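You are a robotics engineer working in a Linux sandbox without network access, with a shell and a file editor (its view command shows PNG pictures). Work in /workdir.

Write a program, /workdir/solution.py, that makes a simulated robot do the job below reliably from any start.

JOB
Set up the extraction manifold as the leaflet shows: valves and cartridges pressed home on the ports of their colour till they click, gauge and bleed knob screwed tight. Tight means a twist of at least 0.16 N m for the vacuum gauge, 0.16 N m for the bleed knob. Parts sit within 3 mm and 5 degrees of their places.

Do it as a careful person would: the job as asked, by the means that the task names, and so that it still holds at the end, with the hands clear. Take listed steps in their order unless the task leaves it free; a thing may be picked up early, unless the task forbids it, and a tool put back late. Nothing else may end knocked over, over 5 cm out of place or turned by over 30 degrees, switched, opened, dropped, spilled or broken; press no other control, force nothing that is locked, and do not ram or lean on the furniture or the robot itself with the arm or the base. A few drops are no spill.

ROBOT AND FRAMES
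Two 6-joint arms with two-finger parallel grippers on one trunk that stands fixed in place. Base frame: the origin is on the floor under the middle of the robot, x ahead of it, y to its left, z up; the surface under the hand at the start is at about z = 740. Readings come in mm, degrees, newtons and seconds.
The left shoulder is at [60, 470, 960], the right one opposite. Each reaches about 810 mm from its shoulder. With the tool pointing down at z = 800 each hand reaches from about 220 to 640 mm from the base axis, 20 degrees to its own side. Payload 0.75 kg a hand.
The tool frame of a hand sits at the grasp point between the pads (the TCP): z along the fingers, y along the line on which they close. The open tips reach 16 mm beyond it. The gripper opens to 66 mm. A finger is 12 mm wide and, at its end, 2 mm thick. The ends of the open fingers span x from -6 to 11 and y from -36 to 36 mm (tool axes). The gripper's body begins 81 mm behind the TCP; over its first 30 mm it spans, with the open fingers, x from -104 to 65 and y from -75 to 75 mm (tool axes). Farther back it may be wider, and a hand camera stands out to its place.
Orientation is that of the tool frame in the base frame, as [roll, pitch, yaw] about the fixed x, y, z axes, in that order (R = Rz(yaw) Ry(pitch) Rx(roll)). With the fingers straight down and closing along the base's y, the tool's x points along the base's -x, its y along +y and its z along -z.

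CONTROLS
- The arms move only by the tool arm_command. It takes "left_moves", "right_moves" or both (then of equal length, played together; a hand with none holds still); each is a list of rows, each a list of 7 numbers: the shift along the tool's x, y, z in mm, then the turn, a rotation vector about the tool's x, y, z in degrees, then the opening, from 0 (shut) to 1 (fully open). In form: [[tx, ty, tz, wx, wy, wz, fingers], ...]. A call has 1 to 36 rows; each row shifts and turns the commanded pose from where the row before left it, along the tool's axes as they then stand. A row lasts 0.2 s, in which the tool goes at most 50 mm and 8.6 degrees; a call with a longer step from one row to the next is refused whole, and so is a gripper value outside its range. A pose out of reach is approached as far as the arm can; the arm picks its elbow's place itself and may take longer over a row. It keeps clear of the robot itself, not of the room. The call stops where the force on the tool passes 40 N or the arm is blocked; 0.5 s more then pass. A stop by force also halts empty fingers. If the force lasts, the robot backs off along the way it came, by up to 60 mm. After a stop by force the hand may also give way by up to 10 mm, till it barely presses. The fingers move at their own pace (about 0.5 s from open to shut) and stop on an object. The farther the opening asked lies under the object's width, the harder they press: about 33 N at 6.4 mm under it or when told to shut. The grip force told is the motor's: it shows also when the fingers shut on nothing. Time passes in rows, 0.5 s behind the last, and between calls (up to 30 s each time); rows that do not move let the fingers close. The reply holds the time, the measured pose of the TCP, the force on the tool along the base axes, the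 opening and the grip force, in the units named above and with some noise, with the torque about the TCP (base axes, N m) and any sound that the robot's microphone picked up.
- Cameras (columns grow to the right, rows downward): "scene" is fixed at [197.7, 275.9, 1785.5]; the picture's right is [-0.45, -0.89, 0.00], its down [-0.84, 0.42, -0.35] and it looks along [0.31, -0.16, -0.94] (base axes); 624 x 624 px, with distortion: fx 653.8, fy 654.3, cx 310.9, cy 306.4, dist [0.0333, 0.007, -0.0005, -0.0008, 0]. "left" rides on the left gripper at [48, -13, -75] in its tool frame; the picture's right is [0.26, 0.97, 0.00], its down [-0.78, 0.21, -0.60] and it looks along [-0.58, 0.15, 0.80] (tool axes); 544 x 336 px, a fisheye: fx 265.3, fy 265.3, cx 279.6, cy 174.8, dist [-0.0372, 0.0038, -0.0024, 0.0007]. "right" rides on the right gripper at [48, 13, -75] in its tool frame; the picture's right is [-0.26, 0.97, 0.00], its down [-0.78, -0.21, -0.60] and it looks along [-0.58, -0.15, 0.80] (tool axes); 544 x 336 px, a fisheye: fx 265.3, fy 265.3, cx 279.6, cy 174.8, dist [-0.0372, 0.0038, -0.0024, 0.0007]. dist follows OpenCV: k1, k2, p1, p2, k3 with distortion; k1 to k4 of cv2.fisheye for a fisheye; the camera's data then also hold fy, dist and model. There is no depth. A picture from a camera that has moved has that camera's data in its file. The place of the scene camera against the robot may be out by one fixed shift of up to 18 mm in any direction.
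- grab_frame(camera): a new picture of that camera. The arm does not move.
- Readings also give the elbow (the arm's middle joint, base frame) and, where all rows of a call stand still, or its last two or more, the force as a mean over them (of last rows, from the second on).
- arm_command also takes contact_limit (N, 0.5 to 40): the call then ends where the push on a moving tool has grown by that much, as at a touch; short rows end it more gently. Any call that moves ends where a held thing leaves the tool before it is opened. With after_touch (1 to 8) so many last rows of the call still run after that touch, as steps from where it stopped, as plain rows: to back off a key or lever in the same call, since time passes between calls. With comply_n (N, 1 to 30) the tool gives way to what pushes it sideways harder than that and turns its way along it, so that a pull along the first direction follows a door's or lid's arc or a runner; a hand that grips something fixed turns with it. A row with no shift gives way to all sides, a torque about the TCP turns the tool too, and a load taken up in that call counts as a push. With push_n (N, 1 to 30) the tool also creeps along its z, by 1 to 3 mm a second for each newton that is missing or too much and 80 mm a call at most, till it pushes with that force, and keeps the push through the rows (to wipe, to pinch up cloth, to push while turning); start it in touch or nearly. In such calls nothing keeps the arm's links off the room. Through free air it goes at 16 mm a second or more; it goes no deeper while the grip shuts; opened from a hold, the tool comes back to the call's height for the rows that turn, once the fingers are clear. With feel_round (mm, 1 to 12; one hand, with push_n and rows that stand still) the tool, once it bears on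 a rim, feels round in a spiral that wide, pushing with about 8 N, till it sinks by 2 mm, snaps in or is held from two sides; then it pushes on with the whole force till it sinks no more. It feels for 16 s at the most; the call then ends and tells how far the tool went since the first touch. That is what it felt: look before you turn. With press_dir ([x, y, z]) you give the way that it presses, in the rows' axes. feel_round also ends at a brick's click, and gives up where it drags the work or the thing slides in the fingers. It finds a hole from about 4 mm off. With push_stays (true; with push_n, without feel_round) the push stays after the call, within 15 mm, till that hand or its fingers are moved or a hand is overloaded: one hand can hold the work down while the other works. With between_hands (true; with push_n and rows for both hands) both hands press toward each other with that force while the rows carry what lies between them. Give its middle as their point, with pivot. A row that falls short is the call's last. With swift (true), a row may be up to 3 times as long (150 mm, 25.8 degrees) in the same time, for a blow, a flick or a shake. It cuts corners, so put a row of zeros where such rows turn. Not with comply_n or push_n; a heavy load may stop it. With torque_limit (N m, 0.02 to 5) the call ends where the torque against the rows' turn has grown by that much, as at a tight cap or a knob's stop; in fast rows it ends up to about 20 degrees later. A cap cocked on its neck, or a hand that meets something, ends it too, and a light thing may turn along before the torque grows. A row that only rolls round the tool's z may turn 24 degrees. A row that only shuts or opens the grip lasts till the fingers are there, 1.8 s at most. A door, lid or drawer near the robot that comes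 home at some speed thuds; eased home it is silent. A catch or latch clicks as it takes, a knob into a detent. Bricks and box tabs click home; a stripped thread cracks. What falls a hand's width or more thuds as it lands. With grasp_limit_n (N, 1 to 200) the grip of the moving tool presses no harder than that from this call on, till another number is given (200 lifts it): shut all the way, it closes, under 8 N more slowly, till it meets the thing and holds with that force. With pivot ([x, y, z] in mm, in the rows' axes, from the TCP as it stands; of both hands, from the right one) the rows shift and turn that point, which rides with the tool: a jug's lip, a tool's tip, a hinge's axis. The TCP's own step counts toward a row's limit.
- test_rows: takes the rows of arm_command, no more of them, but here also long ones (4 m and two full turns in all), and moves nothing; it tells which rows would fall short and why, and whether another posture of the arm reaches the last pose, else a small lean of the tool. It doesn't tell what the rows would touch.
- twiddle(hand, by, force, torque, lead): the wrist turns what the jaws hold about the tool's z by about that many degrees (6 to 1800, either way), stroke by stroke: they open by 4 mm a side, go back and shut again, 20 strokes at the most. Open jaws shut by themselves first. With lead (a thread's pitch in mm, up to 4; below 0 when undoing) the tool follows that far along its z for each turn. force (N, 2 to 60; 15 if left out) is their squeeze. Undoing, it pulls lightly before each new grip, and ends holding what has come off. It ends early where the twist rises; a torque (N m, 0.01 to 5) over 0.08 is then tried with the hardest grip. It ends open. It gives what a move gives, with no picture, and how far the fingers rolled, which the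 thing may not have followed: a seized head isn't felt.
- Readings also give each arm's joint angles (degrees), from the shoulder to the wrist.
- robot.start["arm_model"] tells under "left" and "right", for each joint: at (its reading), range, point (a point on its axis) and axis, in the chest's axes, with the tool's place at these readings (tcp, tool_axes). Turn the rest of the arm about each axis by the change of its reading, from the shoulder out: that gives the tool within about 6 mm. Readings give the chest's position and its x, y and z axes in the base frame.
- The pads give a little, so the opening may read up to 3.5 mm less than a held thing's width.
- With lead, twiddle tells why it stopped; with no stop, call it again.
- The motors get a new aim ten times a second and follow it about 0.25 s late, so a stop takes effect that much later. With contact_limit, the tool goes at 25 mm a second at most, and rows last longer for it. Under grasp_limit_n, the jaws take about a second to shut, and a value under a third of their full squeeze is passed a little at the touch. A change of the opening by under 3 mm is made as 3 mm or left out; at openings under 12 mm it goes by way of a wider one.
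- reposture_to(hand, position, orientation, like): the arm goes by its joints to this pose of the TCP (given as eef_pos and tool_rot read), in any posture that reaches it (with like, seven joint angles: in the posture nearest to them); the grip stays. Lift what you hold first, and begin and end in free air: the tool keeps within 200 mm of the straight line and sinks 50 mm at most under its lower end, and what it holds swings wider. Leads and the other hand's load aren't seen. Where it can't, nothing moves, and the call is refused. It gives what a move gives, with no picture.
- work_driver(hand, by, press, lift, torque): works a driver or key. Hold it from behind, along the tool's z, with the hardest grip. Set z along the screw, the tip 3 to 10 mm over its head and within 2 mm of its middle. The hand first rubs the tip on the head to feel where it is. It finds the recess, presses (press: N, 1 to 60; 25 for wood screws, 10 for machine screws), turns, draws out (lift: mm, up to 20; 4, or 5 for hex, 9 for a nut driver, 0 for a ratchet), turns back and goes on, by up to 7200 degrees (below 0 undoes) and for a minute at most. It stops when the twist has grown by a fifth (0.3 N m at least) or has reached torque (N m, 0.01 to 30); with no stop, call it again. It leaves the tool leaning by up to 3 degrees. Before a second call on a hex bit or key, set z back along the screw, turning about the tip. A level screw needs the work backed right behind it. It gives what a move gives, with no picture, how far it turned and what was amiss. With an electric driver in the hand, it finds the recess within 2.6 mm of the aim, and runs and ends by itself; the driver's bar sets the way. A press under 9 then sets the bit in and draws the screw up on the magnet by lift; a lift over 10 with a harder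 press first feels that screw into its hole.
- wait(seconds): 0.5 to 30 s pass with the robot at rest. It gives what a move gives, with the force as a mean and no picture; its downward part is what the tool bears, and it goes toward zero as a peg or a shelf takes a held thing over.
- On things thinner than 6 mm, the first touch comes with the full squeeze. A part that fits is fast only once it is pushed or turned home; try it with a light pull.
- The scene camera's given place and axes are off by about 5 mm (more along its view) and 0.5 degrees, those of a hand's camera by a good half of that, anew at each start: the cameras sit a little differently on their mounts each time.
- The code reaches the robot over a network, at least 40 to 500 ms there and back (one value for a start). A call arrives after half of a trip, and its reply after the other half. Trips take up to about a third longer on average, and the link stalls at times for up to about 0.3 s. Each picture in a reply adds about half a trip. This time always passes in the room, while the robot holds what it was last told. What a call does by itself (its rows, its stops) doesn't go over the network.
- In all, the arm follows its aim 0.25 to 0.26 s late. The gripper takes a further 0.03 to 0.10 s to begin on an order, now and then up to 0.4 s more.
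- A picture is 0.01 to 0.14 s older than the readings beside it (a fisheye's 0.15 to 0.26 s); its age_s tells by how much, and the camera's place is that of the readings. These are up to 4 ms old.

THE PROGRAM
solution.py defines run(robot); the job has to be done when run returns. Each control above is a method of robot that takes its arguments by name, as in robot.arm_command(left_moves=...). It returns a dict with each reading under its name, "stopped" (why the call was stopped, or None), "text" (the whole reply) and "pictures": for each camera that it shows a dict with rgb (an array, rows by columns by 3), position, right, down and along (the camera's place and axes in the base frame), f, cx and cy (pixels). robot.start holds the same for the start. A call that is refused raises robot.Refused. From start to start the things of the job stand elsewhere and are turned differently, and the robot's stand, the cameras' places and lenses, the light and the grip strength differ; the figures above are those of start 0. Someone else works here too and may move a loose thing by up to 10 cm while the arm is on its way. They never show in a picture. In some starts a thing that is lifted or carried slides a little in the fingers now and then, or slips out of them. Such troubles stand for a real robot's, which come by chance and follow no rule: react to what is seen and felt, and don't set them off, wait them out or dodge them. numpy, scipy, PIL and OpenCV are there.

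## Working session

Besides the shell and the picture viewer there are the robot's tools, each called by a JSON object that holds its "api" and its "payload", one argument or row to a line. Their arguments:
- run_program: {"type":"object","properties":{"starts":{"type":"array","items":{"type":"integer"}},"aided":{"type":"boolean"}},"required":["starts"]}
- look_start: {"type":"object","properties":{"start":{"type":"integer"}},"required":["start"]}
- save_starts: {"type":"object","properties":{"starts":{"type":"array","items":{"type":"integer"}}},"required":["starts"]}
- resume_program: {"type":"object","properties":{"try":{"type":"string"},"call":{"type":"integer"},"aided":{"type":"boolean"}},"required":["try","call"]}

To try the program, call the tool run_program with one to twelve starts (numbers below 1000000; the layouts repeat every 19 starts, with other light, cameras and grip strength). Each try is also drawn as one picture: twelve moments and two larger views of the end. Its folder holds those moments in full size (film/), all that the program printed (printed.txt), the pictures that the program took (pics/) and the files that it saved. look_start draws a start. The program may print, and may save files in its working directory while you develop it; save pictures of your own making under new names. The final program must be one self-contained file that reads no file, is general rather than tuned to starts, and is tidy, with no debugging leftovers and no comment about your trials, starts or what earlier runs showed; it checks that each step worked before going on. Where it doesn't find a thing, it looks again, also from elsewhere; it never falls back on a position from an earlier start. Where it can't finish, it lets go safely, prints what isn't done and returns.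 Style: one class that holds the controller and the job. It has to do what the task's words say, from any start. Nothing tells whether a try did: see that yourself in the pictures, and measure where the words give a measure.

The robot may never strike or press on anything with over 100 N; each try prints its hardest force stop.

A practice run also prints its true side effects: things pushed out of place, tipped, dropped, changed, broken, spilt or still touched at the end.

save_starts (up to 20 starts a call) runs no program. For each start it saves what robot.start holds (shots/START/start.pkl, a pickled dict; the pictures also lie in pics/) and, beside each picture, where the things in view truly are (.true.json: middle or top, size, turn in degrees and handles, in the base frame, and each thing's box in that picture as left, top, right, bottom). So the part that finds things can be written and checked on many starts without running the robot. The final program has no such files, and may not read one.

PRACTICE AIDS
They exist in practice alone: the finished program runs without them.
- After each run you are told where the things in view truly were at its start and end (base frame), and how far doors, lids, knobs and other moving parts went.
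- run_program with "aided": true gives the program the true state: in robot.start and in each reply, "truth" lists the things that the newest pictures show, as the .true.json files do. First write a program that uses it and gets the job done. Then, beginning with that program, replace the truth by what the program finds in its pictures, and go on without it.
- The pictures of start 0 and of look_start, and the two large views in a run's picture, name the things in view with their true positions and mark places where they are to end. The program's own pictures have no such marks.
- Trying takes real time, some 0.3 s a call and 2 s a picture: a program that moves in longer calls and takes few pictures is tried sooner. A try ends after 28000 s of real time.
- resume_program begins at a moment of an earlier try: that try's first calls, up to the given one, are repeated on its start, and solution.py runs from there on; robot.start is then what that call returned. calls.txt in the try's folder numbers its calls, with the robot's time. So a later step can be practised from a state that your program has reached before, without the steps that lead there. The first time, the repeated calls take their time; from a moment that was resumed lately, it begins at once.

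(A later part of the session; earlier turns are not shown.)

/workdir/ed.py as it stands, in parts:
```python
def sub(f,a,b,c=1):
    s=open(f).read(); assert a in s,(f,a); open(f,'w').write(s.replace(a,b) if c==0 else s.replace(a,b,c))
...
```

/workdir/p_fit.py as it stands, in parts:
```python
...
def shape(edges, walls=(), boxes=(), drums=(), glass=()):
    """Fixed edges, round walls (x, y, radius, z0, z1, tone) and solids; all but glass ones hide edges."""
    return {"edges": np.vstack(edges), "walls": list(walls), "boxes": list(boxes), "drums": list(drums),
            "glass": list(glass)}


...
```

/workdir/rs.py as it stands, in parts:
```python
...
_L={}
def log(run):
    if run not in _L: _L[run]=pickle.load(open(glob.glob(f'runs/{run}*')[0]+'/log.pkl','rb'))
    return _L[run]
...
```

```bash
cd /workdir && cat p_geom.py p_things.py p_hand.py
```

```text
import itertools

import cv2
import numpy as np
from scipy.spatial.transform import Rotation

UP = np.array([0.0, 0.0, 1.0])
TABLE = 740.0


# ---------------------------------------------------------------- poses (4 x 4, mm)

def unit(v):
    v = np.asarray(v, float)
    return v / np.maximum(np.linalg.norm(v, axis=-1, keepdims=True), 1e-12)


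def frame(place=(0, 0, 0), axes=np.eye(3)):
    pose = np.eye(4)
    pose[:3, :3], pose[:3, 3] = axes, place
    return pose


def turn(vector):
    return cv2.Rodrigues(np.asarray(vector, float))[0]


def turn_of(axes):
    return Rotation.from_matrix(axes[:3, :3]).as_rotvec()


def upright(place, yaw=0.0):
    return frame(place, turn(UP * np.radians(yaw)))


def yaw_of(pose):
    return float(np.degrees(np.arctan2(pose[1, 0], pose[0, 0])))


def wrap(angle, period=360.0):
    return (angle + period / 2) % period - period / 2


def inverse(pose):
    return frame(-pose[:3, :3].T @ pose[:3, 3], pose[:3, :3].T)


def carry(pose, points):
    return np.asarray(points, float) @ pose[:3, :3].T + pose[:3, 3]


def shifted(pose, by):
    return frame(by) @ pose


def twisted(pose, twist, about):
    """The pose shifted by twist[:3] and turned by twist[3:] round a point."""
    axes = turn(twist[3:])
    return frame(about + twist[:3] - axes @ about, axes) @ pose


def gap_between(a, b):
    """The twist that takes pose a to pose b, round a's origin."""
    return np.r_[b[:3, 3] - a[:3, 3], turn_of(b[:3, :3] @ a[:3, :3].T)]


def nudged(pose, twist):
    """The pose moved by a twist given in its own axes."""
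    return pose @ frame(twist[:3], turn(twist[3:]))


def lever(a, b):
    """Takes a twist round pose a's origin to the same twist round pose b's origin."""
    matrix = np.eye(6)
    matrix[:3, 3:] = np.cross(np.eye(3), b[:3, 3] - a[:3, 3]).T
    return matrix


def spin(pose):
    """Takes a twist in the pose's own axes to the outer axes."""
    return np.kron(np.eye(2), pose[:3, :3])


def blend(a, b, share):
    return twisted(a, gap_between(a, b) * share, a[:3, 3])


def tool_pose(place, heading, lean):
    """A tool with a level closing line that leans from straight down toward a heading."""
    heading, lean = np.radians([heading, lean])
    z = np.array([np.sin(lean) * np.cos(heading), np.sin(lean) * np.sin(heading), -np.cos(lean)])
    y = np.array([-np.sin(heading), np.cos(heading), 0.0])
    return frame(place, np.stack([np.cross(y, z), y, z], 1))


def heading_of(tool):
    return float(np.degrees(np.arctan2(-tool[0, 1], tool[1, 1])))


def square_up(axes):
    u, _, v = np.linalg.svd(np.asarray(axes, float))
    return u @ v


def doubt(shift, turn_degrees):
    """Covariance of a twist with independent shifts (mm) and turns."""
    return np.diag(np.r_[np.broadcast_to(shift, 3), np.radians(np.broadcast_to(turn_degrees, 3))] ** 2 + 1e-12)


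# ---------------------------------------------------------------- an arm's joints (radians)

def make_chain(model, chest):
    real = [0, 1, 3, 4, 5, 6]
    points = carry(chest, np.array(model["point"])[real])
    tool = chest @ frame(model["tcp"], square_up(np.array(model["tool_axes"]).T))
    return {"real": real, "at": np.radians(model["at"])[real], "range": np.radians(model["range"])[real],
            "points": points, "axes": unit(np.array(model["axis"])[real]) @ chest[:3, :3].T, "tool": tool,
            "shoulder": points[1], "wrist": carry(inverse(tool), points[4]),
            "links": (np.linalg.norm(points[2] - points[1]), np.linalg.norm(points[4] - points[2]))}


def forward(chain, joints):
    """The tool's pose and its twist for a turn of each joint."""
    pose, axes, points = np.eye(4), [], []
    for axis, point, angle in zip(chain["axes"], chain["points"], joints - chain["at"]):
        axes.append(pose[:3, :3] @ axis)
        points.append(carry(pose, point))
        swing = turn(axis * angle)
        pose = pose @ frame(point - swing @ point, swing)
    pose = pose @ chain["tool"]
    return pose, np.vstack([np.cross(axes, pose[:3, 3] - np.array(points)).T, np.transpose(axes)])


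def backward(chain, goal, joints):
    """The joints for a pose, nearest to the given ones."""
    scale = np.array([1, 1, 1, 150, 150, 150.0])
    for _ in range(40):
        pose, rates = forward(chain, joints)
        miss, rates = gap_between(pose, goal) * scale, rates * scale[:, None]
        if np.abs(miss).max() < 2e-3:
            break
        step = np.linalg.solve(rates.T @ rates + 4 * np.eye(6), rates.T @ miss)
        joints = joints + step / max(1.0, np.abs(step).max() / 0.3)
    return joints


# ---------------------------------------------------------------- the kit (origin in the middle of each foot, z up)

LIGHT, DARK = (1, 1, 1), (-1, -1, -1)
HUES = {"red": (1, -0.55, -0.45), "yellow": (0.55, 0.35, -0.9), "green": (-0.9, 0.85, 0.05), "blue": (-0.7, -0.25, 0.95)}
ON_WHITE = {"red": (-0.3, -1, -1), "yellow": (-0.1, -0.35, -1), "green": (-1, -0.5, -0.85), "blue": (-1, -0.7, -0.15)}
BRASS = HUES["yellow"]
PORTS = {"red": -75.0, "yellow": -35.0, "green": 35.0, "blue": 75.0}
ROW = (-69.0, -23.0, 23.0, 69.0)
FLOOR, RIM, BLOCK_TOP, THREAD_FOOT, STUD_TOP, THREAD_TOP = 11.0, 104.0, 47.3, 49.5, 58.0, 60.0
LID_TOP, LID_LIP, RACK_TOP, HOLE_FLOOR, VALVE_TOP, TIP = 19.0, 6.0, 30.0, 5.0, 31.0, 10.0
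STUDS = {"knob": (143.5, -33.3, 3.55), "gauge": (143.5, 33.0, 4.4)}


def inside_out(edges):
    """The same edges with the tone on their other side."""
    return edges * np.repeat([1, 1, -1, 1, 1, 1], 3)


def dark_slab(x0, x1, y0, y1, top):
    sides = (x0, x1, y0, y1)
    return shape([oblong(*sides, top, DARK, -1), oblong(*sides, 0, DARK, 1), oblong(*sides, top, LIGHT, 1),
                  posts(*sides, 0, top, DARK)], boxes=[(*sides, 0, top)])


def tank_shape():
    outer, inner, block = (-108, 108, -48.2, 48.2), (-100, 100, -40.2, 40.2), (108, 166.8, -49.6, 49.6)
    edges = [oblong(*outer, RIM, DARK, -1), oblong(*outer, RIM - 1.9, DARK, 1), oblong(*inner, RIM, LIGHT, 1),
             oblong(*inner, RIM - 1.9, LIGHT, -1), oblong(*block, BLOCK_TOP, DARK, -1), oblong(*block, 0, DARK, 1),
             posts(*block, 0, BLOCK_TOP, DARK)]
    for x, y, radius in STUDS.values():
        edges += [circle(x, y, STUD_TOP, radius, BRASS, -1, 14), circle(x, y, BLOCK_TOP, radius, BRASS, 1, 14)]
    studs = [(*stud, BLOCK_TOP, STUD_TOP) for stud in STUDS.values()]
    glass = [(-108, -100, -48, 48, 0, RIM), (100, 108, -48, 48, 0, RIM), (-108, 108, -48, -40, 0, RIM),
             (-108, 108, 40, 48, 0, RIM)]
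    seal = [(*wall[:4], RIM - 1.9, RIM) for wall in glass]
    return shape(edges, [(*stud, BRASS) for stud in studs], [(*block, 0, BLOCK_TOP)] + seal, studs, glass)


def rack_shape():
    edges = [oblong(-98, 98, -38, 38, RACK_TOP, LIGHT)] + [circle(x, 0, RACK_TOP - 1.5, 11.6, DARK) for x in PORTS.values()]
    return shape(edges, (), [(-98, 98, -38, 38, 0, RACK_TOP - 1.5)], [(0, 0, 5.5, RACK_TOP, 82), (0, 0, 8.5, 64, 82)])


def lid_shape():
    handle = (-6.8, 6.8, -24.5, 24.5)
    edges = [oblong(-111, 111, -51, 51, LID_TOP, LIGHT), oblong(*handle, 40.3, DARK, -1),
             oblong(*handle, LID_TOP, DARK, 1), posts(*handle, LID_TOP, 40.3, DARK)]
    for colour, x in PORTS.items():
        edges += [circle(x, 0, LID_TOP, 13.25, ON_WHITE[colour]), inside_out(circle(x, 0, LID_TOP, 4.1, ON_WHITE[colour], 0, 10))]
    return shape(edges, boxes=[(*handle, LID_TOP, 40), (-111, 111, -51, 51, 8, LID_TOP)])


def vial_shape():
    edges = [circle(0, 0, 72, 10.8, DARK, -1), circle(0, 0, 45.8, 10.9, LIGHT, 1), circle(0, 0, 58.3, 10.9, DARK, 1),
             circle(0, 0, 0, 10.8, DARK, 1)]
    return shape(edges, [(0, 0, 10.85, 58.3, 72, DARK), (0, 0, 10.85, 1, 45.8, DARK)], drums=[(0, 0, 11, 0, 72)])


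def valve_shape(colour):
    hue = HUES[colour]
    edges = [circle(0, 0, 31, 8.3, hue, -1, 32), circle(0, 0, 31, 8.3, LIGHT, 1, 32), circle(0, 0, 30.3, 2.5, DARK, 0, 8),
             circle(0, 0, 10.1, 8.38, hue, 1, 32)]
    return shape(edges, [(0, 0, 8.38, 10.1, 31, hue)], drums=[(0, 0, 8.4, 10, 31)])


def cartridge_shape(colour):
    hue = HUES[colour]
    edges = [circle(0, 0, 75, 10.55, LIGHT), circle(0, 0, 75, 5.9, DARK, 0, 16), circle(0, 0, 33.2, 8.03, hue, 1, 32),
             inside_out(circle(0, 0, 63.9, 8.03, hue, 1, 32))]
    return shape(edges, [(0, 0, 8.03, 33.2, 63.9, hue)], drums=[(0, 0, 8.0, 10, 75), (0, 0, 10.5, 73, 75)])


def gauge_shape():
    edges = [circle(0, 0, 33, 19.45, LIGHT, 0, 40), circle(0, 0, 33, 1.9, DARK, 0, 10), circle(0, 0, 14.45, 22, LIGHT, 1, 32)]
    return shape(edges, drums=[(0, 0, 22, 14.5, 33)])


def knob_shape():
    return shape([circle(0, 0, 19, 12.6, BRASS, -1, 32), circle(0, 0, 0, 12.6, BRASS, 1, 32)],
                 [(0, 0, 12.8, 0, 19, BRASS)], drums=[(0, 0, 13, 0, 19)])


def kit():
    """Every thing's shape, and for those packed in a holder, the holder and the place in it."""
    things = {"tank": tank_shape(), "rack": rack_shape(), "lid": lid_shape(), "gauge": gauge_shape(), "knob": knob_shape(),
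              "stand": dark_slab(-95.3, 95.3, -20.8, 20.8, 17.7), "tray": dark_slab(-90, 90, -47.2, 47.2, 17.6)}
    packed = {}
    for number, (x, valve, cartridge) in enumerate(zip(ROW, ("yellow", "blue", "red", "green"), ("green", "red", "blue", "yellow"))):
        for name, model, holder, at in ((f"vial {number + 1}", vial_shape(), "stand", (x, 0, 6)),
                                        (f"{valve} valve", valve_shape(valve), "tray", (x, -25, 9)),
                                        (f"{cartridge} cartridge", cartridge_shape(cartridge), "tray", (x, 25, 9))):
            things[name], packed[name] = model, (holder, at)
    return things, packed


OWNERS = {"tank": "left", "rack": "left", "stand": "left", "lid": "left", "tray": "right", "gauge": "right", "knob": "right"}
# How each kind of thing is handled. at, width: where it is pinched. lean: the hand's least. spare: extra opening on
# the way in and out. hover: where it waits over its socket's mouth. entry: how deep it goes to stand, under that push.
FIELDS = ("at", "width", "weight", "lean", "spare", "hover", "entry", "push")
KINDS = {kind: dict(zip(FIELDS, values)) for kind, values in {
    "rack": (73, 16.0, 2.5, 16, 12, 13, 5.0, 0),
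    "vial": (64, 22.0, 0.2, 16, 10, 14, 4.0, 3),
    "knob": (12, 26.0, 0.1, 16, 10, 14, 1.4, 5),
    "gauge": (23, 44.0, 0.6, 16, 9, 14, 4.5, 5),
    "lid": (31, 13.5, 4.3, 16, 12, 14, 4.5, 0),
    "valve": (24, 16.8, 0.0, 20, 16, 12, 2.8, 9),
    "cartridge": (30, 16.0, 0.1, 20, 16, 12, 2.3, 9)}.items()}


def kind_of(name):
    return next(KINDS[word] for word in name.split() if word in KINDS)


# ---------------------------------------------------------------- the gripper (tool frame; y counts outward from a pad)

FULL_GAP = 66.0
PINCH = np.array([3.5, 0.0, 11.0])
FINGER = [[(0.5, 0, 17), (8.7, 0, 17), (0.5, 2.7, 17), (8.2, 2.7, 17), (-20.2, 5.1, -36), (20, 4.5, -30),
           (15, 16, -15), (-14, 19, -25), (18, 20, -30)],
          [(-20.2, 5.1, -36), (20, 4.5, -30), (18, 20, -30), (-14, 19, -25), (-33, 8, -56), (30, 6, -46),
           (30, 24, -47), (-33, 26, -56), (32, 7, -55), (32, 25, -56), (26, 5, -39), (26, 22, -41)],
          [(x, y, z) for x in (-21, 21) for y in (6, 32) for z in (-56, -81)]]
BODY = [(-30, 30, -75, 75, -125, -81), (-104, -30, -26, 26, -135, -81), (35, 68, -30, 30, -100, -66),
        (-38, 38, -38, 38, -215, -125)]


def finger_points(points, side, gap):
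    return (np.array(points, float) + [0, gap / 2, 0]) * [1, side, 1]


def finger_outline(gap):
    edges = []
    for side in (1, -1):
        a, b, c, d, e, f = finger_points([(8.69, 0.1, 17), (0.49, 0.1, 17), (-2.53, 0.33, 14), (-20.16, 5.1, -36),
                                          (8.64, 2.64, 15), (14.49, 15.13, -14)], side, gap)
        inner, front = np.array([0, -side, 0.1]), np.array([1, 0, -1.0])
        edges += [stroke(a, b, [0, -side, 1], inner, inner, DARK, 1.5),
                  stroke(c, d, [-1, -side, 0], inner, inner, DARK, 2.5),
                  stroke(e, f, [1, side, 1], front, front, DARK, 2.0)]
    return shape(edges)


def blank_out(view, points, margin=2):
    """Takes the convex hull of points (camera frame) out of the view's usable area."""
    mask = np.zeros(view["free"].shape, np.uint8)
    hull = cv2.convexHull(np.rint(project(view, points).clip(-2000, 2000)).astype(np.int32))
    cv2.fillConvexPoly(mask, hull, 1)
    cv2.polylines(mask, [hull], True, 1, 2 * margin + 1)
    view["free"] = view["free"] & (mask == 0)
    view.pop("maps", None)


def hull_points(corners, pitch):
    """Points along all lines between the corners."""
    corners = np.array(corners, float)
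    lines = [np.linspace(a, b, 2 + int(np.linalg.norm(b - a) / pitch)) for a, b in itertools.combinations(corners, 2)]
    points = np.vstack(lines)
    return points[np.unique(np.rint(points / pitch), axis=0, return_index=True)[1]]


def box_corners(box):
    return list(itertools.product(box[0:2], box[2:4], box[4:6]))


FINGER_CLOUD = np.vstack([np.vstack([piece, hull_points(piece, pitch)]) for piece, pitch in zip(FINGER, (5, 10, 14))])
BODY_CLOUD = np.vstack([np.vstack([box_corners(box), hull_points(box_corners(box), 22)]) for box in BODY])


def hand_points(gap):
    return np.vstack([finger_points(FINGER_CLOUD, 1, gap), finger_points(FINGER_CLOUD, -1, gap), BODY_CLOUD])


def distance_to(model, points):
    """The least distance from points (in the model's frame) to its solids; below zero inside."""
    beyond = [np.abs(points - np.reshape(box, (3, 2)).mean(1)) - np.diff(np.reshape(box, (3, 2)))[:, 0] / 2
              for box in model["boxes"] + model["glass"]]
    beyond += [np.stack([np.hypot(points[:, 0] - x, points[:, 1] - y) - radius,
                         np.abs(points[:, 2] - (z0 + z1) / 2) - (z1 - z0) / 2], 1) for x, y, radius, z0, z1 in model["drums"]]
    return min((np.linalg.norm(out.clip(0), axis=1) + np.minimum(out.max(1), 0)).min() for out in beyond)


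def height_of(model):
    return max(solid[-1] for solid in model["boxes"] + model["drums"] + model["glass"])


def pinch_pose(point, heading, lean):
    return tool_pose(point, heading, lean) @ frame(-PINCH)


def backed_off(goal, height):
    """A pose that much higher, from which the hand's camera sees what the goal pinches."""
    return shifted(goal, UP * height - np.append(goal[:2, 2], 0) / -goal[2, 2] * max(height - 35, 0))
```

```bash
cd /workdir && cat p_cam.py p_fit.py && cat build.py d_dev.py xall.py ed.py rs.py show.py
```

```text
# ---------------------------------------------------------------- pictures

def make_view(picture):
    """A picture made ready for measuring: lens, given pose and colours without cast, stronger in the shade."""
    rgb = picture["rgb"].astype(np.float32)
    light = rgb.mean(2)
    plain = (light > np.percentile(light, 60)) & (np.ptp(rgb, axis=2) < 0.35 * light) & (light < 250)
    grey = np.median(rgb[plain], 0) if plain.sum() > 500 else rgb.mean((0, 1)) + 1
    axes = square_up(np.stack([picture["right"], picture["down"], picture["along"]], 1))
    image = rgb / grey.astype(np.float32)
    level = image.mean(2, keepdims=True)
    return {"image": level + (image - level) * 0.6 / level.clip(0.3, 0.6), "rgb": picture["rgb"],
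            "pose": frame(picture["position"], axes), "fisheye": picture.get("model") == "fisheye",
            "f": np.array([picture["f"], picture.get("fy", picture["f"])]),
            "centre": np.array([picture["cx"], picture["cy"]]),
            "dist": np.array(picture.get("dist", np.zeros(5)), float),
            "free": np.ones(light.shape, bool)}


def project(view, points):
    """Pixels of points given in the camera's frame."""
    xy, z, k = points[..., :2], points[..., 2:], view["dist"]
    if view["fisheye"]:
        r = np.maximum(np.linalg.norm(xy, axis=-1, keepdims=True), 1e-9)
        a = np.arctan2(r, z)
        a2 = np.minimum(a * a, 2.5)
        flat = xy / r * a * (1 + a2 * (k[0] + a2 * (k[1] + a2 * (k[2] + a2 * k[3]))))
    else:
        p = xy / np.maximum(z, 1e-3)
        x, y = p[..., 0], p[..., 1]
        r2 = np.minimum(x * x + y * y, 3.0)
        flat = p * (1 + r2 * (k[0] + r2 * (k[1] + r2 * k[4])))[..., None] + np.stack(
            [2 * k[2] * x * y + k[3] * (r2 + 2 * x * x), k[2] * (r2 + 2 * y * y) + 2 * k[3] * x * y], -1)
    return flat * view["f"] + view["centre"]


def sight(view, pixels):
    """Unit rays, in the camera's frame, through pixels."""
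    flat = (np.asarray(pixels, float) - view["centre"]) / view["f"]
    guess = flat.copy()
    for _ in range(8):
        if view["fisheye"]:
            a = np.maximum(np.linalg.norm(guess, axis=-1, keepdims=True), 1e-9)
            rays = np.concatenate([guess / a * np.sin(a), np.cos(a)], -1)
        else:
            rays = unit(np.concatenate([guess, np.ones_like(guess[..., :1])], -1))
        guess += flat - (project(view, rays) - view["centre"]) / view["f"]
    return rays


def sample(image, pixels):
    shape = pixels.shape[:-1]
    flat = pixels.reshape(-1, 2).astype(np.float32)
    grid = np.zeros((-(-max(len(flat), 1) // 1024) * 1024, 2), np.float32)
    grid[:len(flat)] = flat
    values = cv2.remap(image, grid.reshape(-1, 1024, 2), None, cv2.INTER_LINEAR, borderMode=cv2.BORDER_REPLICATE)
    return values.reshape(len(grid), -1)[:len(flat)].reshape(shape + image.shape[2:])


def is_free(view, pixels):
    rows, columns = view["free"].shape
    u, v = np.rint(pixels[..., 0]).astype(int), np.rint(pixels[..., 1]).astype(int)
    inside = (u > 1) & (u < columns - 2) & (v > 1) & (v < rows - 2)
    return inside & view["free"][np.clip(v, 0, rows - 1), np.clip(u, 0, columns - 1)]


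# ---------------------------------------------------------------- outlines and their fit to a picture
# An outline is a table of edge points. Columns: place, tangent, outward direction, the normals of two
# faces that must both look at the camera, and the colour step from outside to inside ("tone").

WIDEST = 110  # the farthest that an outline is slid, in pixels
SWELL = np.array([0.3, 0.75])  # by how many pixels blur may make a grey or a coloured thing look larger or smaller


def edge_table(place, tangent, outward, first, second, tone):
    return np.hstack(np.broadcast_arrays(place, unit(tangent), unit(outward), first, second, unit(tone)))


def stroke(a, b, outward, first, second, tone, step=5.0):
    a, b = np.array(a, float), np.array(b, float)
    count = max(2, int(np.linalg.norm(b - a) / step + 0.37))
    return edge_table(a + np.outer((np.arange(count) + 0.5) / count, b - a), b - a, outward, first, second, tone)


def level_edge(out, side):
    """Outward direction and facing normals of a level edge: any (0), near the camera (1) or far from it (-1)."""
    return (out - 3 * UP, out, out) if side > 0 else (out - side * UP, UP, -out if side else UP)


def circle(x, y, z, radius, tone, side=0, count=24):
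    a = (np.arange(count) + 0.5) * 2 * np.pi / count
    out = np.stack([np.cos(a), np.sin(a), 0 * a], 1)
    return edge_table(out * radius + [x, y, z], np.cross(UP, out), *level_edge(out, side), tone)


def oblong(x0, x1, y0, y1, z, tone, side=0, step=5.0):
    corners = np.array([[x0, y0, z], [x1, y0, z], [x1, y1, z], [x0, y1, z]], float)
    return np.vstack([stroke(a, b, *level_edge(unit(np.cross(b - a, UP)), side), tone, step)
                      for a, b in zip(corners, np.roll(corners, -1, 0))])


def posts(x0, x1, y0, y1, z0, z1, tone, step=5.0):
    """The upright edges of a box, where they are part of its silhouette."""
    parts = []
    for x, nx in ((x0, np.array([-1.0, 0, 0])), (x1, np.array([1.0, 0, 0]))):
        for y, ny in ((y0, np.array([0, -1.0, 0])), (y1, np.array([0, 1.0, 0]))):
            parts += [stroke([x, y, z0], [x, y, z1], nx + ny, s * nx, -s * ny, tone, step) for s in (1, -1)]
    return np.vstack(parts)


def shape(edges, walls=(), boxes=(), drums=(), glass=()):
    """Fixed edges, round walls (x, y, radius, z0, z1, tone) and solids; all but glass ones hide edges."""
    return {"edges": np.vstack(edges), "walls": list(walls), "boxes": list(boxes), "drums": list(drums),
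            "glass": list(glass)}


def joined(model, parts):
    """A model with upright parts (model, place) standing in it."""
    whole = {key: list(value) for key, value in model.items()}
    whole["edges"] = np.vstack([model["edges"]] + [part["edges"] + np.r_[at, np.zeros(15)] for part, at in parts])
    for part, (x, y, z) in parts:
        for key in ("walls", "drums"):
            whole[key] += [(a + x, b + y, r, z0 + z, z1 + z, *rest) for a, b, r, z0, z1, *rest in part[key]]
        whole["boxes"] += [tuple(np.array(box) + np.repeat([x, y, z], 2)) for box in part["boxes"]]
    return whole


def hidden(model, eye, points):
    """Which points lie behind one of the model's solids."""
    way = points - eye
    way = np.where(np.abs(way) < 1e-6, 1e-6, way)
    end = 1 - 1.0 / np.linalg.norm(way, axis=1)
    behind = np.zeros(len(points), bool)
    for box in model["boxes"]:
        low, high = (np.array(box[0::2]) + 0.2 - eye) / way, (np.array(box[1::2]) - 0.2 - eye) / way
        behind |= np.minimum(low, high).max(1).clip(0) < np.minimum(np.maximum(low, high).min(1), end)
    for x, y, radius, z0, z1 in model["drums"]:
        off = eye[:2] - [x, y]
        a, b = (way[:, :2] ** 2).sum(1), way[:, :2] @ off
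        root = np.sqrt(np.maximum(b * b - a * (off @ off - (radius - 0.3) ** 2), 0))
        low, high = (z0 + 0.2 - eye[2]) / way[:, 2], (z1 - 0.2 - eye[2]) / way[:, 2]
        enter = np.maximum((-b - root) / a, np.minimum(low, high)).clip(0)
        behind |= enter < np.minimum(np.minimum((-b + root) / a, np.maximum(low, high)), end)
    return behind


def visible_edges(model, eye):
    parts = [model["edges"]]
    for x, y, radius, z0, z1, tone in model["walls"]:
        off = eye[:2] - [x, y]
        distance = np.linalg.norm(off)
        if distance > 1.3 * radius:
            for sign in (1, -1):
                a = np.arctan2(off[1], off[0]) + sign * np.arccos(radius / distance)
                out = np.array([np.cos(a), np.sin(a), 0])
                foot, face = out * radius + [x, y, 0], np.append(unit(off), 0)
                parts.append(stroke(foot + UP * z0, foot + UP * z1, out, face, face, tone, 2.0))
    table = np.vstack(parts)
    to_eye = unit(eye - table[:, :3])
    table = table[((to_eye * table[:, 9:12]).sum(1) > 0.02) & ((to_eye * table[:, 12:15]).sum(1) > 0.02)]
    return table[~hidden(model, eye, table[:, :3])]


def draw_outline(view, model, pose):
    """The edges that the view should show: their table, pixels and outward directions in the picture."""
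    to_camera = inverse(view["pose"]) @ pose
    table = visible_edges(model, inverse(to_camera)[:3, 3])
    pixels, along, out = (project(view, carry(to_camera, table[:, :3] + 0.2 * way))
                          for way in (0, table[:, 3:6], table[:, 6:9]))
    normal = unit((along - pixels)[:, ::-1] * [1, -1])
    normal *= np.sign((normal * (out - pixels)).sum(1))[:, None]
    keep = is_free(view, pixels)
    return table[keep], pixels[keep], normal[keep]


def find_edges(view, pixels, normal, tone, window):
    """How far along each normal the nearest strong step of the wanted tone lies, and if there is one."""
    steps = np.arange(-window - 1.5, window + 1.6, 0.5)
    line = pixels[:, None] + steps[:, None] * normal[:, None]
    across = normal[:, None, ::-1] * [1, -1]
    level = np.einsum("nkc,nc->nk", sum(sample(view["image"], line + s * across) for s in (-1, 0, 1)) / 3, tone)
    drop = level[:, :-4] - level[:, 4:]
    mid, at = drop[:, 1:-1], steps[3:-3]
    peak = (mid >= drop[:, :-2]) & (mid >= drop[:, 2:]) & (mid > 0.035) & is_free(view, line[:, 3:-3])
    merit = np.where(peak, np.sqrt(np.abs(mid)) * np.exp(-(at / (window + 0.5)) ** 2), 0)
    best, rows = merit.argmax(1), np.arange(len(pixels))
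    before, top, after = drop[rows, best], drop[rows, best + 1], drop[rows, best + 2]
    return at[best] + 0.25 * (after - before) / np.maximum(2 * top - before - after, 1e-6), merit.max(1) > 0


def pixel_rates(view, pose, points):
    """Change of each point's pixel for a twist of the pose round its origin (n x 2 x 6)."""
    to_camera, world = inverse(view["pose"]), carry(pose, points)
    pixels = project(view, carry(to_camera, world))
    slide = np.stack([project(view, carry(to_camera, world + 0.05 * way)) - pixels for way in np.eye(3)], 2) / 0.05
    return np.concatenate([slide, np.cross((world - pose[:3, 3])[:, None], slide)], 2)


def agreement(view, tone, way):
    """A padded map of how well each pixel's surroundings show a step of this tone in one of 16 directions."""
    maps = view.setdefault("maps", {})
    if tone not in maps:
        dy, dx = np.gradient(cv2.GaussianBlur(view["image"] @ np.float32(tone), (0, 0), 1.0))
        weight = view["free"] / (np.hypot(dx, dy) + 0.012)
        maps[tone] = dx * weight, dy * weight
    if (tone, way) not in maps:
        angle = way * np.pi / 8
        agree = np.maximum(-maps[tone][0] * np.cos(angle) - maps[tone][1] * np.sin(angle), 0)
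        maps[tone, way] = np.pad((255 * agree ** 4).astype(np.uint16), WIDEST)
    return maps[tone, way]


def search(view, model, guesses, radius):
    """Slides each guess's outline over the picture; gives (score, guess, pixel shift), best first."""
    results, radius = [], int(min(radius, WIDEST))
    for guess in guesses:
        table, pixels, normal = draw_outline(view, model, guess)
        if len(table) < 8:
            continue
        total = np.zeros((2 * radius + 1, 2 * radius + 1), np.uint16)
        chosen = np.unique(np.linspace(0, len(table) - 1, 150).astype(int))
        ways = np.rint(np.arctan2(normal[chosen, 1], normal[chosen, 0]) * 8 / np.pi).astype(int) % 16
        corners = np.rint(pixels[chosen]).astype(int) + WIDEST - radius
        for tone, way, (u, v) in zip(table[chosen, 15:].tolist(), ways.tolist(), corners.tolist()):
            total += agreement(view, tuple(tone), way)[v:v + 2 * radius + 1, u:u + 2 * radius + 1]
        v, u = np.unravel_index(total.argmax(), total.shape)
        results.append((total[v, u] / 255 / (len(chosen) + 12), guess, np.array([u, v], float) - radius))
    return sorted(results, key=lambda result: -result[0])


def fit(view, model, centre, prior, guess, shift):
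    """Fits a pose to the picture's edges, from a shifted guess. Gives it with its covariance and its support."""
    pose, hold = guess, np.linalg.inv(prior)
    table, pixels, _ = draw_outline(view, model, guess)
    for _ in range(3):
        rates = pixel_rates(view, pose, table[:, :3]).reshape(-1, 6)
        miss = (pixels + shift - project(view, carry(inverse(view["pose"]) @ pose, table[:, :3]))).ravel()
        trust = 3.0 / (len(table) + 1)
        step = np.linalg.solve(trust * rates.T @ rates + hold, trust * rates.T @ miss + hold @ gap_between(pose, centre))
        pose = twisted(pose, step, pose[:3, 3])
    firm = np.pad(hold, (0, 2)) + np.diag(np.r_[np.zeros(6), SWELL ** -2])
    for window in (6, 5, 4, 3, 2, 1.5, 1.5):
        table, pixels, normal = draw_outline(view, model, pose)
        if len(table) < 8:
            return None
        miss, found = find_edges(view, pixels, normal, table[:, 15:], window)
        grey = np.ptp(table[:, 15:], axis=1) == 0
        rates = np.c_[np.einsum("nk,nkj->nj", normal, pixel_rates(view, pose, table[:, :3])), grey, ~grey]
        back, step = np.pad(gap_between(pose, centre), (0, 2)), np.zeros(8)
        for scale in (window / 2, window / 3, window / 4):
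            weight = found / (1 + ((miss - rates @ step) / max(scale, 0.6)) ** 2) ** 2 / max(scale, 1.2) ** 2
            evidence = rates.T @ (rates * weight[:, None])
            step = np.linalg.solve(evidence + firm, rates.T @ (weight * miss) + firm @ back)
        pose = twisted(pose, step[:6], pose[:3, 3])
    good, away = found & (np.abs(miss - rates @ step) < 1.0), gap_between(pose, centre)
    return {"pose": pose, "doubt": np.linalg.inv(evidence + firm)[:6, :6], "share": good.mean(), "count": int(good.sum()),
            "surprise": away @ hold @ away}


def best_fit(fits):
    return max(filter(None, fits), key=lambda one: one["count"] * one["share"] - 0.5 * one["surprise"], default=None)


def locate(view, model, centre, prior):
    """Tries the shapes that the outline may have under the prior, and fits the most promising ones."""
    points = draw_outline(view, model, centre)[0][:, :3]
    if len(points) < 8:
        return None
    root = np.linalg.cholesky(prior)
    moves = pixel_rates(view, centre, points) @ root
    _, sizes, ways = np.linalg.svd((moves - moves.mean(0)).reshape(-1, 6) / np.sqrt(len(points)), full_matrices=False)
    pitch = 2.5
    while np.prod(2 * np.rint(2.5 * sizes / pitch) + 1) > 300:
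        pitch *= 1.15
    grids = [np.arange(-n, n + 1) * pitch / max(size, 1e-6) for size, n in zip(sizes, np.rint(2.5 * sizes / pitch))]
    guesses = [twisted(centre, root @ ways.T @ sigmas, centre[:3, 3])
               for sigmas in itertools.product(*grids) if np.linalg.norm(sigmas) < 3.6]
    ranked = search(view, model, guesses, 3.2 * np.linalg.norm(moves.mean(0), 2) + 2)
    return best_fit(fit(view, model, centre, prior, guess, shift)
                    for _, guess, shift in ranked[:4] + [(0, centre, np.zeros(2))])
import sys,re
parts=['p_geom','p_cam','p_fit','p_hand','p_things','p_core','p_move','p_job']
src=''.join(open(p+'.py').read() for p in parts)
open('lib.py','w').write(src)
def piece(p):
    if p=='final': return open('p_run.py').read()
    if p.endswith('.txt'): return f'\nSTATE="{open(p).read()}"\n'
    return open(p).read()
if len(sys.argv)>1: open('solution.py','w').write(src+('' if 'final' in sys.argv else '\nSTATE=None\n'+open('d_dev.py').read())+''.join(piece(p) for p in sys.argv[1:]))

import pickle, base64, time, zlib
np.set_printoptions(precision=1,suppress=True,linewidth=200)
def overlay(view,items,scale=2):
    im=cv2.resize((255*(view['rgb']/255.)**.8).astype(np.uint8),None,fx=scale,fy=scale,interpolation=cv2.INTER_CUBIC)
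    for model,pose in items:
        t,px,n=draw_outline(view,model,pose)
        if not len(t): continue
        miss,found=find_edges(view,px,n,t[:,15:],1.5)
        for p,m,f in zip(px,miss,found):
            cv2.circle(im,tuple(np.rint(((p+.5)*scale-.5)*16).astype(int)),16,(0,255,0) if f and abs(m)<1 else (255,0,255),-1,cv2.LINE_AA,4)
    return im
class Spy:
    def __init__(s,robot): s.r=robot; s.n=0; s.start=robot.start; s.Refused=robot.Refused; s.truth=robot.start.get('truth'); s.calls=[]
    def __getattr__(s,k):
        def f(**kw):
            r=getattr(s.r,k)(**kw); s.n+=1
            if r.get('truth'): s.truth=r['truth']
            s.calls.append((s.n,k,kw,{a:b for a,b in r.items() if a!='pictures'}))
            if k!='grab_frame':
                ex=[l for l in r['text'].split('\n') if l and not l.startswith(('left_','right_','time','chest','left joints','right joints','stops so far','stopped in'))]
                if ex or r['stopped']: print(f'   [{s.n}] t={r["time"]} stopped={r["stopped"]}',ex)
            return r
        return f
TN={'vial':'amber vial','rack':'vial rack','lid':'manifold lid','valve':'flow valve','cartridge':'extraction cartridge','gauge':'vacuum gauge','knob':'bleed knob','tank':'glass vacuum tank'}
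class Dev(ManifoldJob):
    def __init__(s,robot,state=None):
        robot=Spy(robot); s.shots=[]
        if state:
            s.__dict__.update(pickle.loads(zlib.decompress(base64.b64decode(state)))); s.robot=robot; robot.n=s.n0; [s.__dict__.setdefault(k,v) for k,v in dict(holds={},lost=set(),wrong=[]).items()]; s.shapes,s.packed=kit()
            for a in s.arms.values(): a.setdefault('bias',np.zeros(6)); p=a['chain']['points']; a['chain']['links']=(np.linalg.norm(p[2]-p[1]),np.linalg.norm(p[4]-p[2]))
            if 'left_eef_pos' in robot.start: s.take_in(robot.start)
        else: ManifoldJob.__init__(s,robot)
    def state(s):
        d={k:v for k,v in s.__dict__.items() if k not in('robot','shots','shapes','packed','view')}; d['now']={k:v for k,v in s.now.items() if k!='pictures'}; d['n0']=s.robot.n; return d
    def mark(s,tag):
        open(f'state_{s.robot.n}.txt','w').write(base64.b64encode(zlib.compress(pickle.dumps(s.state()))).decode()); print(f'== MARK {tag} call {s.robot.n} t={s.now["time"]}')
    def snap(s,camera):
        v=ManifoldJob.snap(s,camera); s.shots.append(dict(n=s.robot.n,view={k:x for k,x in v.items() if k!='image'},state=zlib.compress(pickle.dumps(s.state())),truth=s.robot.truth,items=[])); return v
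    def true(s,name):
        k=[v for a,v in TN.items() if a in name]; T=[t for t in s.robot.truth or [] if k and t['name']==k[0]]
        if not T: return ''
        c=carry(s.pose(name),UP*height_of(s.shapes[name])/2); t=min(T,key=lambda t:np.linalg.norm(c-t['centre']))
        return f"true {t['centre']} yaw {t['yaw']} tilt {t['tilt']} z {t['foot_top_z']} est-true {c-t['centre']}"
    def measure(s,view,name,least=0.6,model=None,leeway=None):
        global locate
        got=[]; keep=locate
        def spy(*a):
            got.append(keep(*a)); return got[-1]
        model=model or s.outline(view,name); locate=spy; cam=view['camera']; a=inverse(s.pose(cam))@s.pose(name); c0=s.pose(cam)
        ok=ManifoldJob.measure(s,view,name,least,model,leeway); locate=keep; f=got[-1]
        b=inverse(s.pose(cam))@s.pose(name); d=gap_between(c0@a,c0@b)
        print(f"  [{s.robot.n}] {cam[:5]} {name}: {'ok' if ok else 'FAIL'}",*[f and f"{f['share']:.2f}/{f['count']}/s{f['surprise']:.0f}" for f in got],d[:3],np.degrees(d[3:]), s.true(name) if name in s.shapes and (s.nodes[name]['parent'] in HANDS or not ok) else '')
        s.shots[-1]['items'].append((name,model,b if ok or not f else inverse(c0)@f['pose'],ok,view['free']))
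        return ok
    def plan(s,*a):
        h=ManifoldJob.plan(s,*a); print('plan',a[1],{k:round(float(v),1) for k,v in h.items()}); return h
    def tell(s,tag,hand,goal=None):
        p=s.pose(hand); n=s.held(hand)
        print(f"[{s.robot.n}] {tag}: t={s.now['time']} pinch",carry(p,PINCH),'miss',None if goal is None else carry(goal,PINCH)-carry(p,PINCH),'F',s.now.get(hand+'_mean force',s.now[hand+'_contact_force']),'T',s.now[hand+'_wrist_torque'],'gap',s.gap(hand),s.now[hand+'_grasp_force'])
    def done(s):
        for x in s.shots: x['items']=[(a,b,c,d,np.packbits(e)) for a,b,c,d,e in x['items']]
        pickle.dump(dict(shots=s.shots,calls=s.robot.calls),open('log.pkl','wb'))
def guarded(robot,f,state=None):
    j=Dev(robot,state)
    try: f(j)
    except Exception:
        import traceback; print(traceback.format_exc()[-900:])
    j.mark('end'); j.done(); print('\n'*3000)
def job(j):
    if not STATE: j.survey(); j.k=0; j.mark('surveyed')
    for text,*action in j.steps()[j.k:]:
        j.attempt(*action); j.k+=1; j.mark(text)
    for h in HANDS: j.park(h)
    j.snap('scene')
def run(robot): guarded(robot,job,STATE)
def sub(f,a,b,c=1):
    s=open(f).read(); assert a in s,(f,a); open(f,'w').write(s.replace(a,b) if c==0 else s.replace(a,b,c))
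def cut(f,a,b,new):
    s=open(f).read(); i=s.index(a); k=s.index(b,i) if b else len(s); open(f,'w').write(s[:i]+new+s[k:])
# reload the job's state at a shot
import pickle,zlib,glob,sys,time
import numpy as np
from lib import *
np.set_printoptions(precision=2,suppress=True,linewidth=200)
_L={}
def log(run):
    if run not in _L: _L[run]=pickle.load(open(glob.glob(f'runs/{run}*')[0]+'/log.pkl','rb'))
    return _L[run]
def at(run,n):
    x=[s for s in log(run)['shots'] if s['n']==n][0]
    j=ManifoldJob.__new__(ManifoldJob); j.__dict__.update(pickle.loads(zlib.decompress(x['state']))); j.shapes,j.packed=kit()
    v=dict(x['view']); v.pop('maps',None); v['image']=make_view(dict(rgb=v['rgb'],right=[1,0,0],down=[0,1,0],along=[0,0,1],position=[0,0,0],f=1,cx=0,cy=0))['image']
    return j,v,x
# python3 show.py run n1 n2 ... | a-b   -> v/a.png ; option s=scale c=cols raw=1 crop=u0,v0,u1,v1
import sys
from dv import *
from lib import *
exec(open('vz.py').read())
run=glob.glob(f'runs/{sys.argv[1]}*')[0]; L=pickle.load(open(run+'/log.pkl','rb'))['shots']; o=dict(a.split('=') for a in sys.argv[2:] if '=' in a); want=[]
for a in sys.argv[2:]:
    if '=' not in a: b=[int(x) for x in a.split('-')]; want+=range(b[0],b[-1]+1)
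sc=float(o.get('s',1)); ims=[]
for x in L:
    if x['n'] not in want: continue
    v=x['view']; v['image']=make_view(dict(rgb=v['rgb'],right=[1,0,0],down=[0,1,0],along=[0,0,1],position=[0,0,0],f=1,cx=0,cy=0))['image']; v['pose']=np.eye(4); k=max(2,int(np.ceil(sc)))
    im=cv2.resize((255*(v['rgb']/255.)**.75).astype(np.uint8),None,fx=k,fy=k,interpolation=cv2.INTER_CUBIC)
    for name,model,pose,ok,free in ([] if 'raw' in o else x['items']):
        v['free']=np.unpackbits(free)[:v['rgb'].size//3].reshape(v['rgb'].shape[:2])>0
        t,px,n=draw_outline(v,model,pose)
        if not len(t): continue
        miss,found=find_edges(v,px,n,t[:,15:],1.5)
        for p,m,f in zip(px,miss,found): cv2.circle(im,tuple(np.rint(((p+.5)*k-.5)*16).astype(int)),int(17*k/sc),((0,255,0) if ok else (0,200,255)) if f and abs(m)<1 else (255,0,255),-1,cv2.LINE_AA,4)
    if 'crop' in o: c=[int(a)*k for a in o['crop'].split(',')]; im=im[c[1]:c[3],c[0]:c[2]]
    im=np.ascontiguousarray(cv2.resize(im,None,fx=sc/k,fy=sc/k,interpolation=cv2.INTER_AREA)); cv2.putText(im,str(x['n']),(4,18),0,.6,(255,255,0),2); ims.append(im)
sheet(ims,int(o.get('c',3)),'v/a.png')
```

```bash
cd /workdir && for d in runs/034_start*; do echo $d $(ls -l --time-style=full-iso $d/pics | sed -n 2p | awk '{print $7}' | cut -c1-8) $(ls -l --time-style=full-iso $d/printed.txt | awk '{print $7}'| cut -c1-8) $(ls -l --time-style=full-iso $d/log.pkl | awk '{print $7}'| cut -c1-8); done; du -sh runs runs/032_start0 runs/031_start0; df -h /workdir | tail -1; cat xall.py; ls -la runs/032_start0 | head -20
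```

```text
runs/034_start19 00:00:00 07:04:42 07:04:42
runs/034_start20 00:00:00 07:04:02 07:04:02
runs/034_start21 00:00:00 07:04:00 07:04:00
runs/034_start22 00:00:00 07:03:50 07:03:50
runs/034_start23 00:00:00 07:04:01 07:04:01
runs/034_start24 00:00:00 07:04:46 07:04:46
runs/034_start25 00:00:00 07:04:37 07:04:37
runs/034_start26 00:00:00 07:04:41 07:04:41
runs/034_start27 00:00:00 07:04:41 07:04:41
runs/034_start28 00:00:00 07:04:45 07:04:45
runs/034_start29 00:00:00 07:04:46 07:04:46
runs/034_start30 00:00:00 07:04:45 07:04:45
1.5G	runs
/dev/vda        252G  2.9G   79G   4% /
def job(j):
    if not STATE: j.survey(); j.k=0; j.mark('surveyed')
    for text,*action in j.steps()[j.k:]:
        j.attempt(*action); j.k+=1; j.mark(text)
    for h in HANDS: j.park(h)
    j.snap('scene')
def run(robot): guarded(robot,job,STATE)
total 240536
drwxr-xr-x  4 agent agent      4096 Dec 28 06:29 .
drwxr-xr-x 54 agent agent      4096 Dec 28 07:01 ..
-rw-r--r--  1 agent agent     23238 Jan  1  1970 calls.txt
drwxr-xr-x  2 agent agent      4096 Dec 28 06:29 film
-rw-r--r--  1 agent agent    937363 Jan  1  1970 film.png
-rw-r--r--  1 agent agent 243103124 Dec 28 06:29 log.pkl
drwxr-xr-x  2 agent agent     20480 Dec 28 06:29 pics
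-rw-r--r--  1 agent agent     47277 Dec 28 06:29 printed.txt
-rw-r--r--  1 agent agent    154758 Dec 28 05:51 solution.py
-rw-r--r--  1 agent agent     87580 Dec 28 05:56 state_229.txt
-rw-r--r--  1 agent agent     97440 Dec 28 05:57 state_266.txt
-rw-r--r--  1 agent agent    143424 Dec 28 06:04 state_359.txt
-rw-r--r--  1 agent agent    143220 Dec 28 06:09 state_441.txt
-rw-r--r--  1 agent agent    143204 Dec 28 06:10 state_486.txt
-rw-r--r--  1 agent agent    143336 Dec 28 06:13 state_564.txt
-rw-r--r--  1 agent agent    143312 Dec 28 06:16 state_639.txt
-rw-r--r--  1 agent agent    143396 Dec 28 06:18 state_677.txt
-rw-r--r--  1 agent agent    143316 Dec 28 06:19 state_713.txt
-rw-r--r--  1 agent agent    158676 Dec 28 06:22 state_795.txt
```

```bash
cd /workdir && ls runs/032_start0/pics | head -8; ls runs/032_start0/pics | tail -4; ls runs/032_start0/pics | wc -l; du -sh runs/032_start0/pics; head -c 600 runs/032_start0/calls.txt; ls runs/034_start19/pics; cat runs/034_start19/calls.txt; python3 - <<'E'
from rs import *
L=log('034_start19')
print([ (s['n'],s['view']['camera'],len(s['state'])) for s in L['shots']]); print(L['shots'][0]['view'].keys())
E
```

```text
1002_right.json
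1002_right.png
1004_right.json
1004_right.png
1006_right.json
1006_right.png
1008_right.json
1008_right.png
993_right.json
993_right.png
995_right.json
995_right.png
434
52M	runs/032_start0/pics
1 5.0 s arm_command
2 9.2 s arm_command
3 10.2 s arm_command
4 10.4 s grab_frame
5 11.8 s arm_command
6 12.0 s grab_frame
7 17.2 s arm_command
8 21.4 s arm_command
9 22.4 s arm_command
10 22.6 s grab_frame
11 24.0 s arm_command
12 24.2 s grab_frame
13 24.7 s grab_frame
14 57.9 s arm_command
15 58.2 s grab_frame
16 60.9 s arm_command
17 61.1 s grab_frame
18 63.5 s arm_command
19 63.8 s grab_frame
20 68.8 s arm_command
21 69.1 s grab_frame
22 71.9 s arm_command
23 72.2 s grab_frame
24 75.0 s arm_command
25 75.2 s grab_frame
26 77.8 s arm_command
27 78.0 s grab_frame
28 79.8 s arm_command
29 81.4000_left.json
000_left.png
000_right.json
000_right.png
000_scene.json
000_scene.png
006_left.json
006_left.png
008_left.json
008_left.png
014_right.json
014_right.png
016_right.json
016_right.png
017_scene.json
017_scene.png
1 5.1 s arm_command
2 9.4 s arm_command
3 10.4 s arm_command
4 10.8 s grab_frame
5 12.3 s arm_command
6 12.6 s grab_frame
7 17.2 s arm_command
8 21.4 s arm_command
9 22.5 s arm_command
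10 22.8 s grab_frame
11 24.4 s arm_command
12 24.7 s grab_frame
13 25.3 s grab_frame
[(4, 'left camera', 4058), (6, 'left camera', 5313), (10, 'right camera', 5351), (12, 'right camera', 6219), (13, 'scene camera', 6485)]
dict_keys(['rgb', 'pose', 'fisheye', 'f', 'centre', 'dist', 'free', 'camera', 'lens'])
```

```bash
cd /workdir && python3 - <<'E'
from ed import *
sub('d_dev.py',"view={k:x for k,x in v.items() if k!='image'},","view={k:(cv2.imencode('.png',x)[1] if k=='rgb' else np.packbits(x) if k in('free','lens') else x) for k,x in v.items() if k!='image'},")
sub('rs.py',"    return _L[run]\n","""    return _L[run]
def unpack(view):
    v=dict(view); v.pop('maps',None)
    if v['rgb'].ndim<3:
        v['rgb']=cv2.imdecode(v['rgb'],1)
        for k in ('free','lens'):
            if k in v: v[k]=np.unpackbits(v[k])[:v['rgb'].size//3].reshape(v['rgb'].shape[:2])>0
    return v
""")
sub('rs.py',"v=dict(x['view']); v.pop('maps',None); v['image']","v=unpack(x['view']); v['image']")
sub('rs.py',"glob.glob(f'runs/{run}*')[0]","sorted(glob.glob(f'runs/{run}*'),key=len)[0]")
sub('show.py',"run=glob.glob(f'runs/{sys.argv[1]}*')[0]; L=pickle.load(open(run+'/log.pkl','rb'))['shots'];","import rs; L=rs.log(sys.argv[1])['shots'];")
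sub('show.py',"v=x['view'];","v=rs.unpack(x['view']);")
E
python3 build.py xall.py && python3 -c "import solution"
```

```text
(no output)
```

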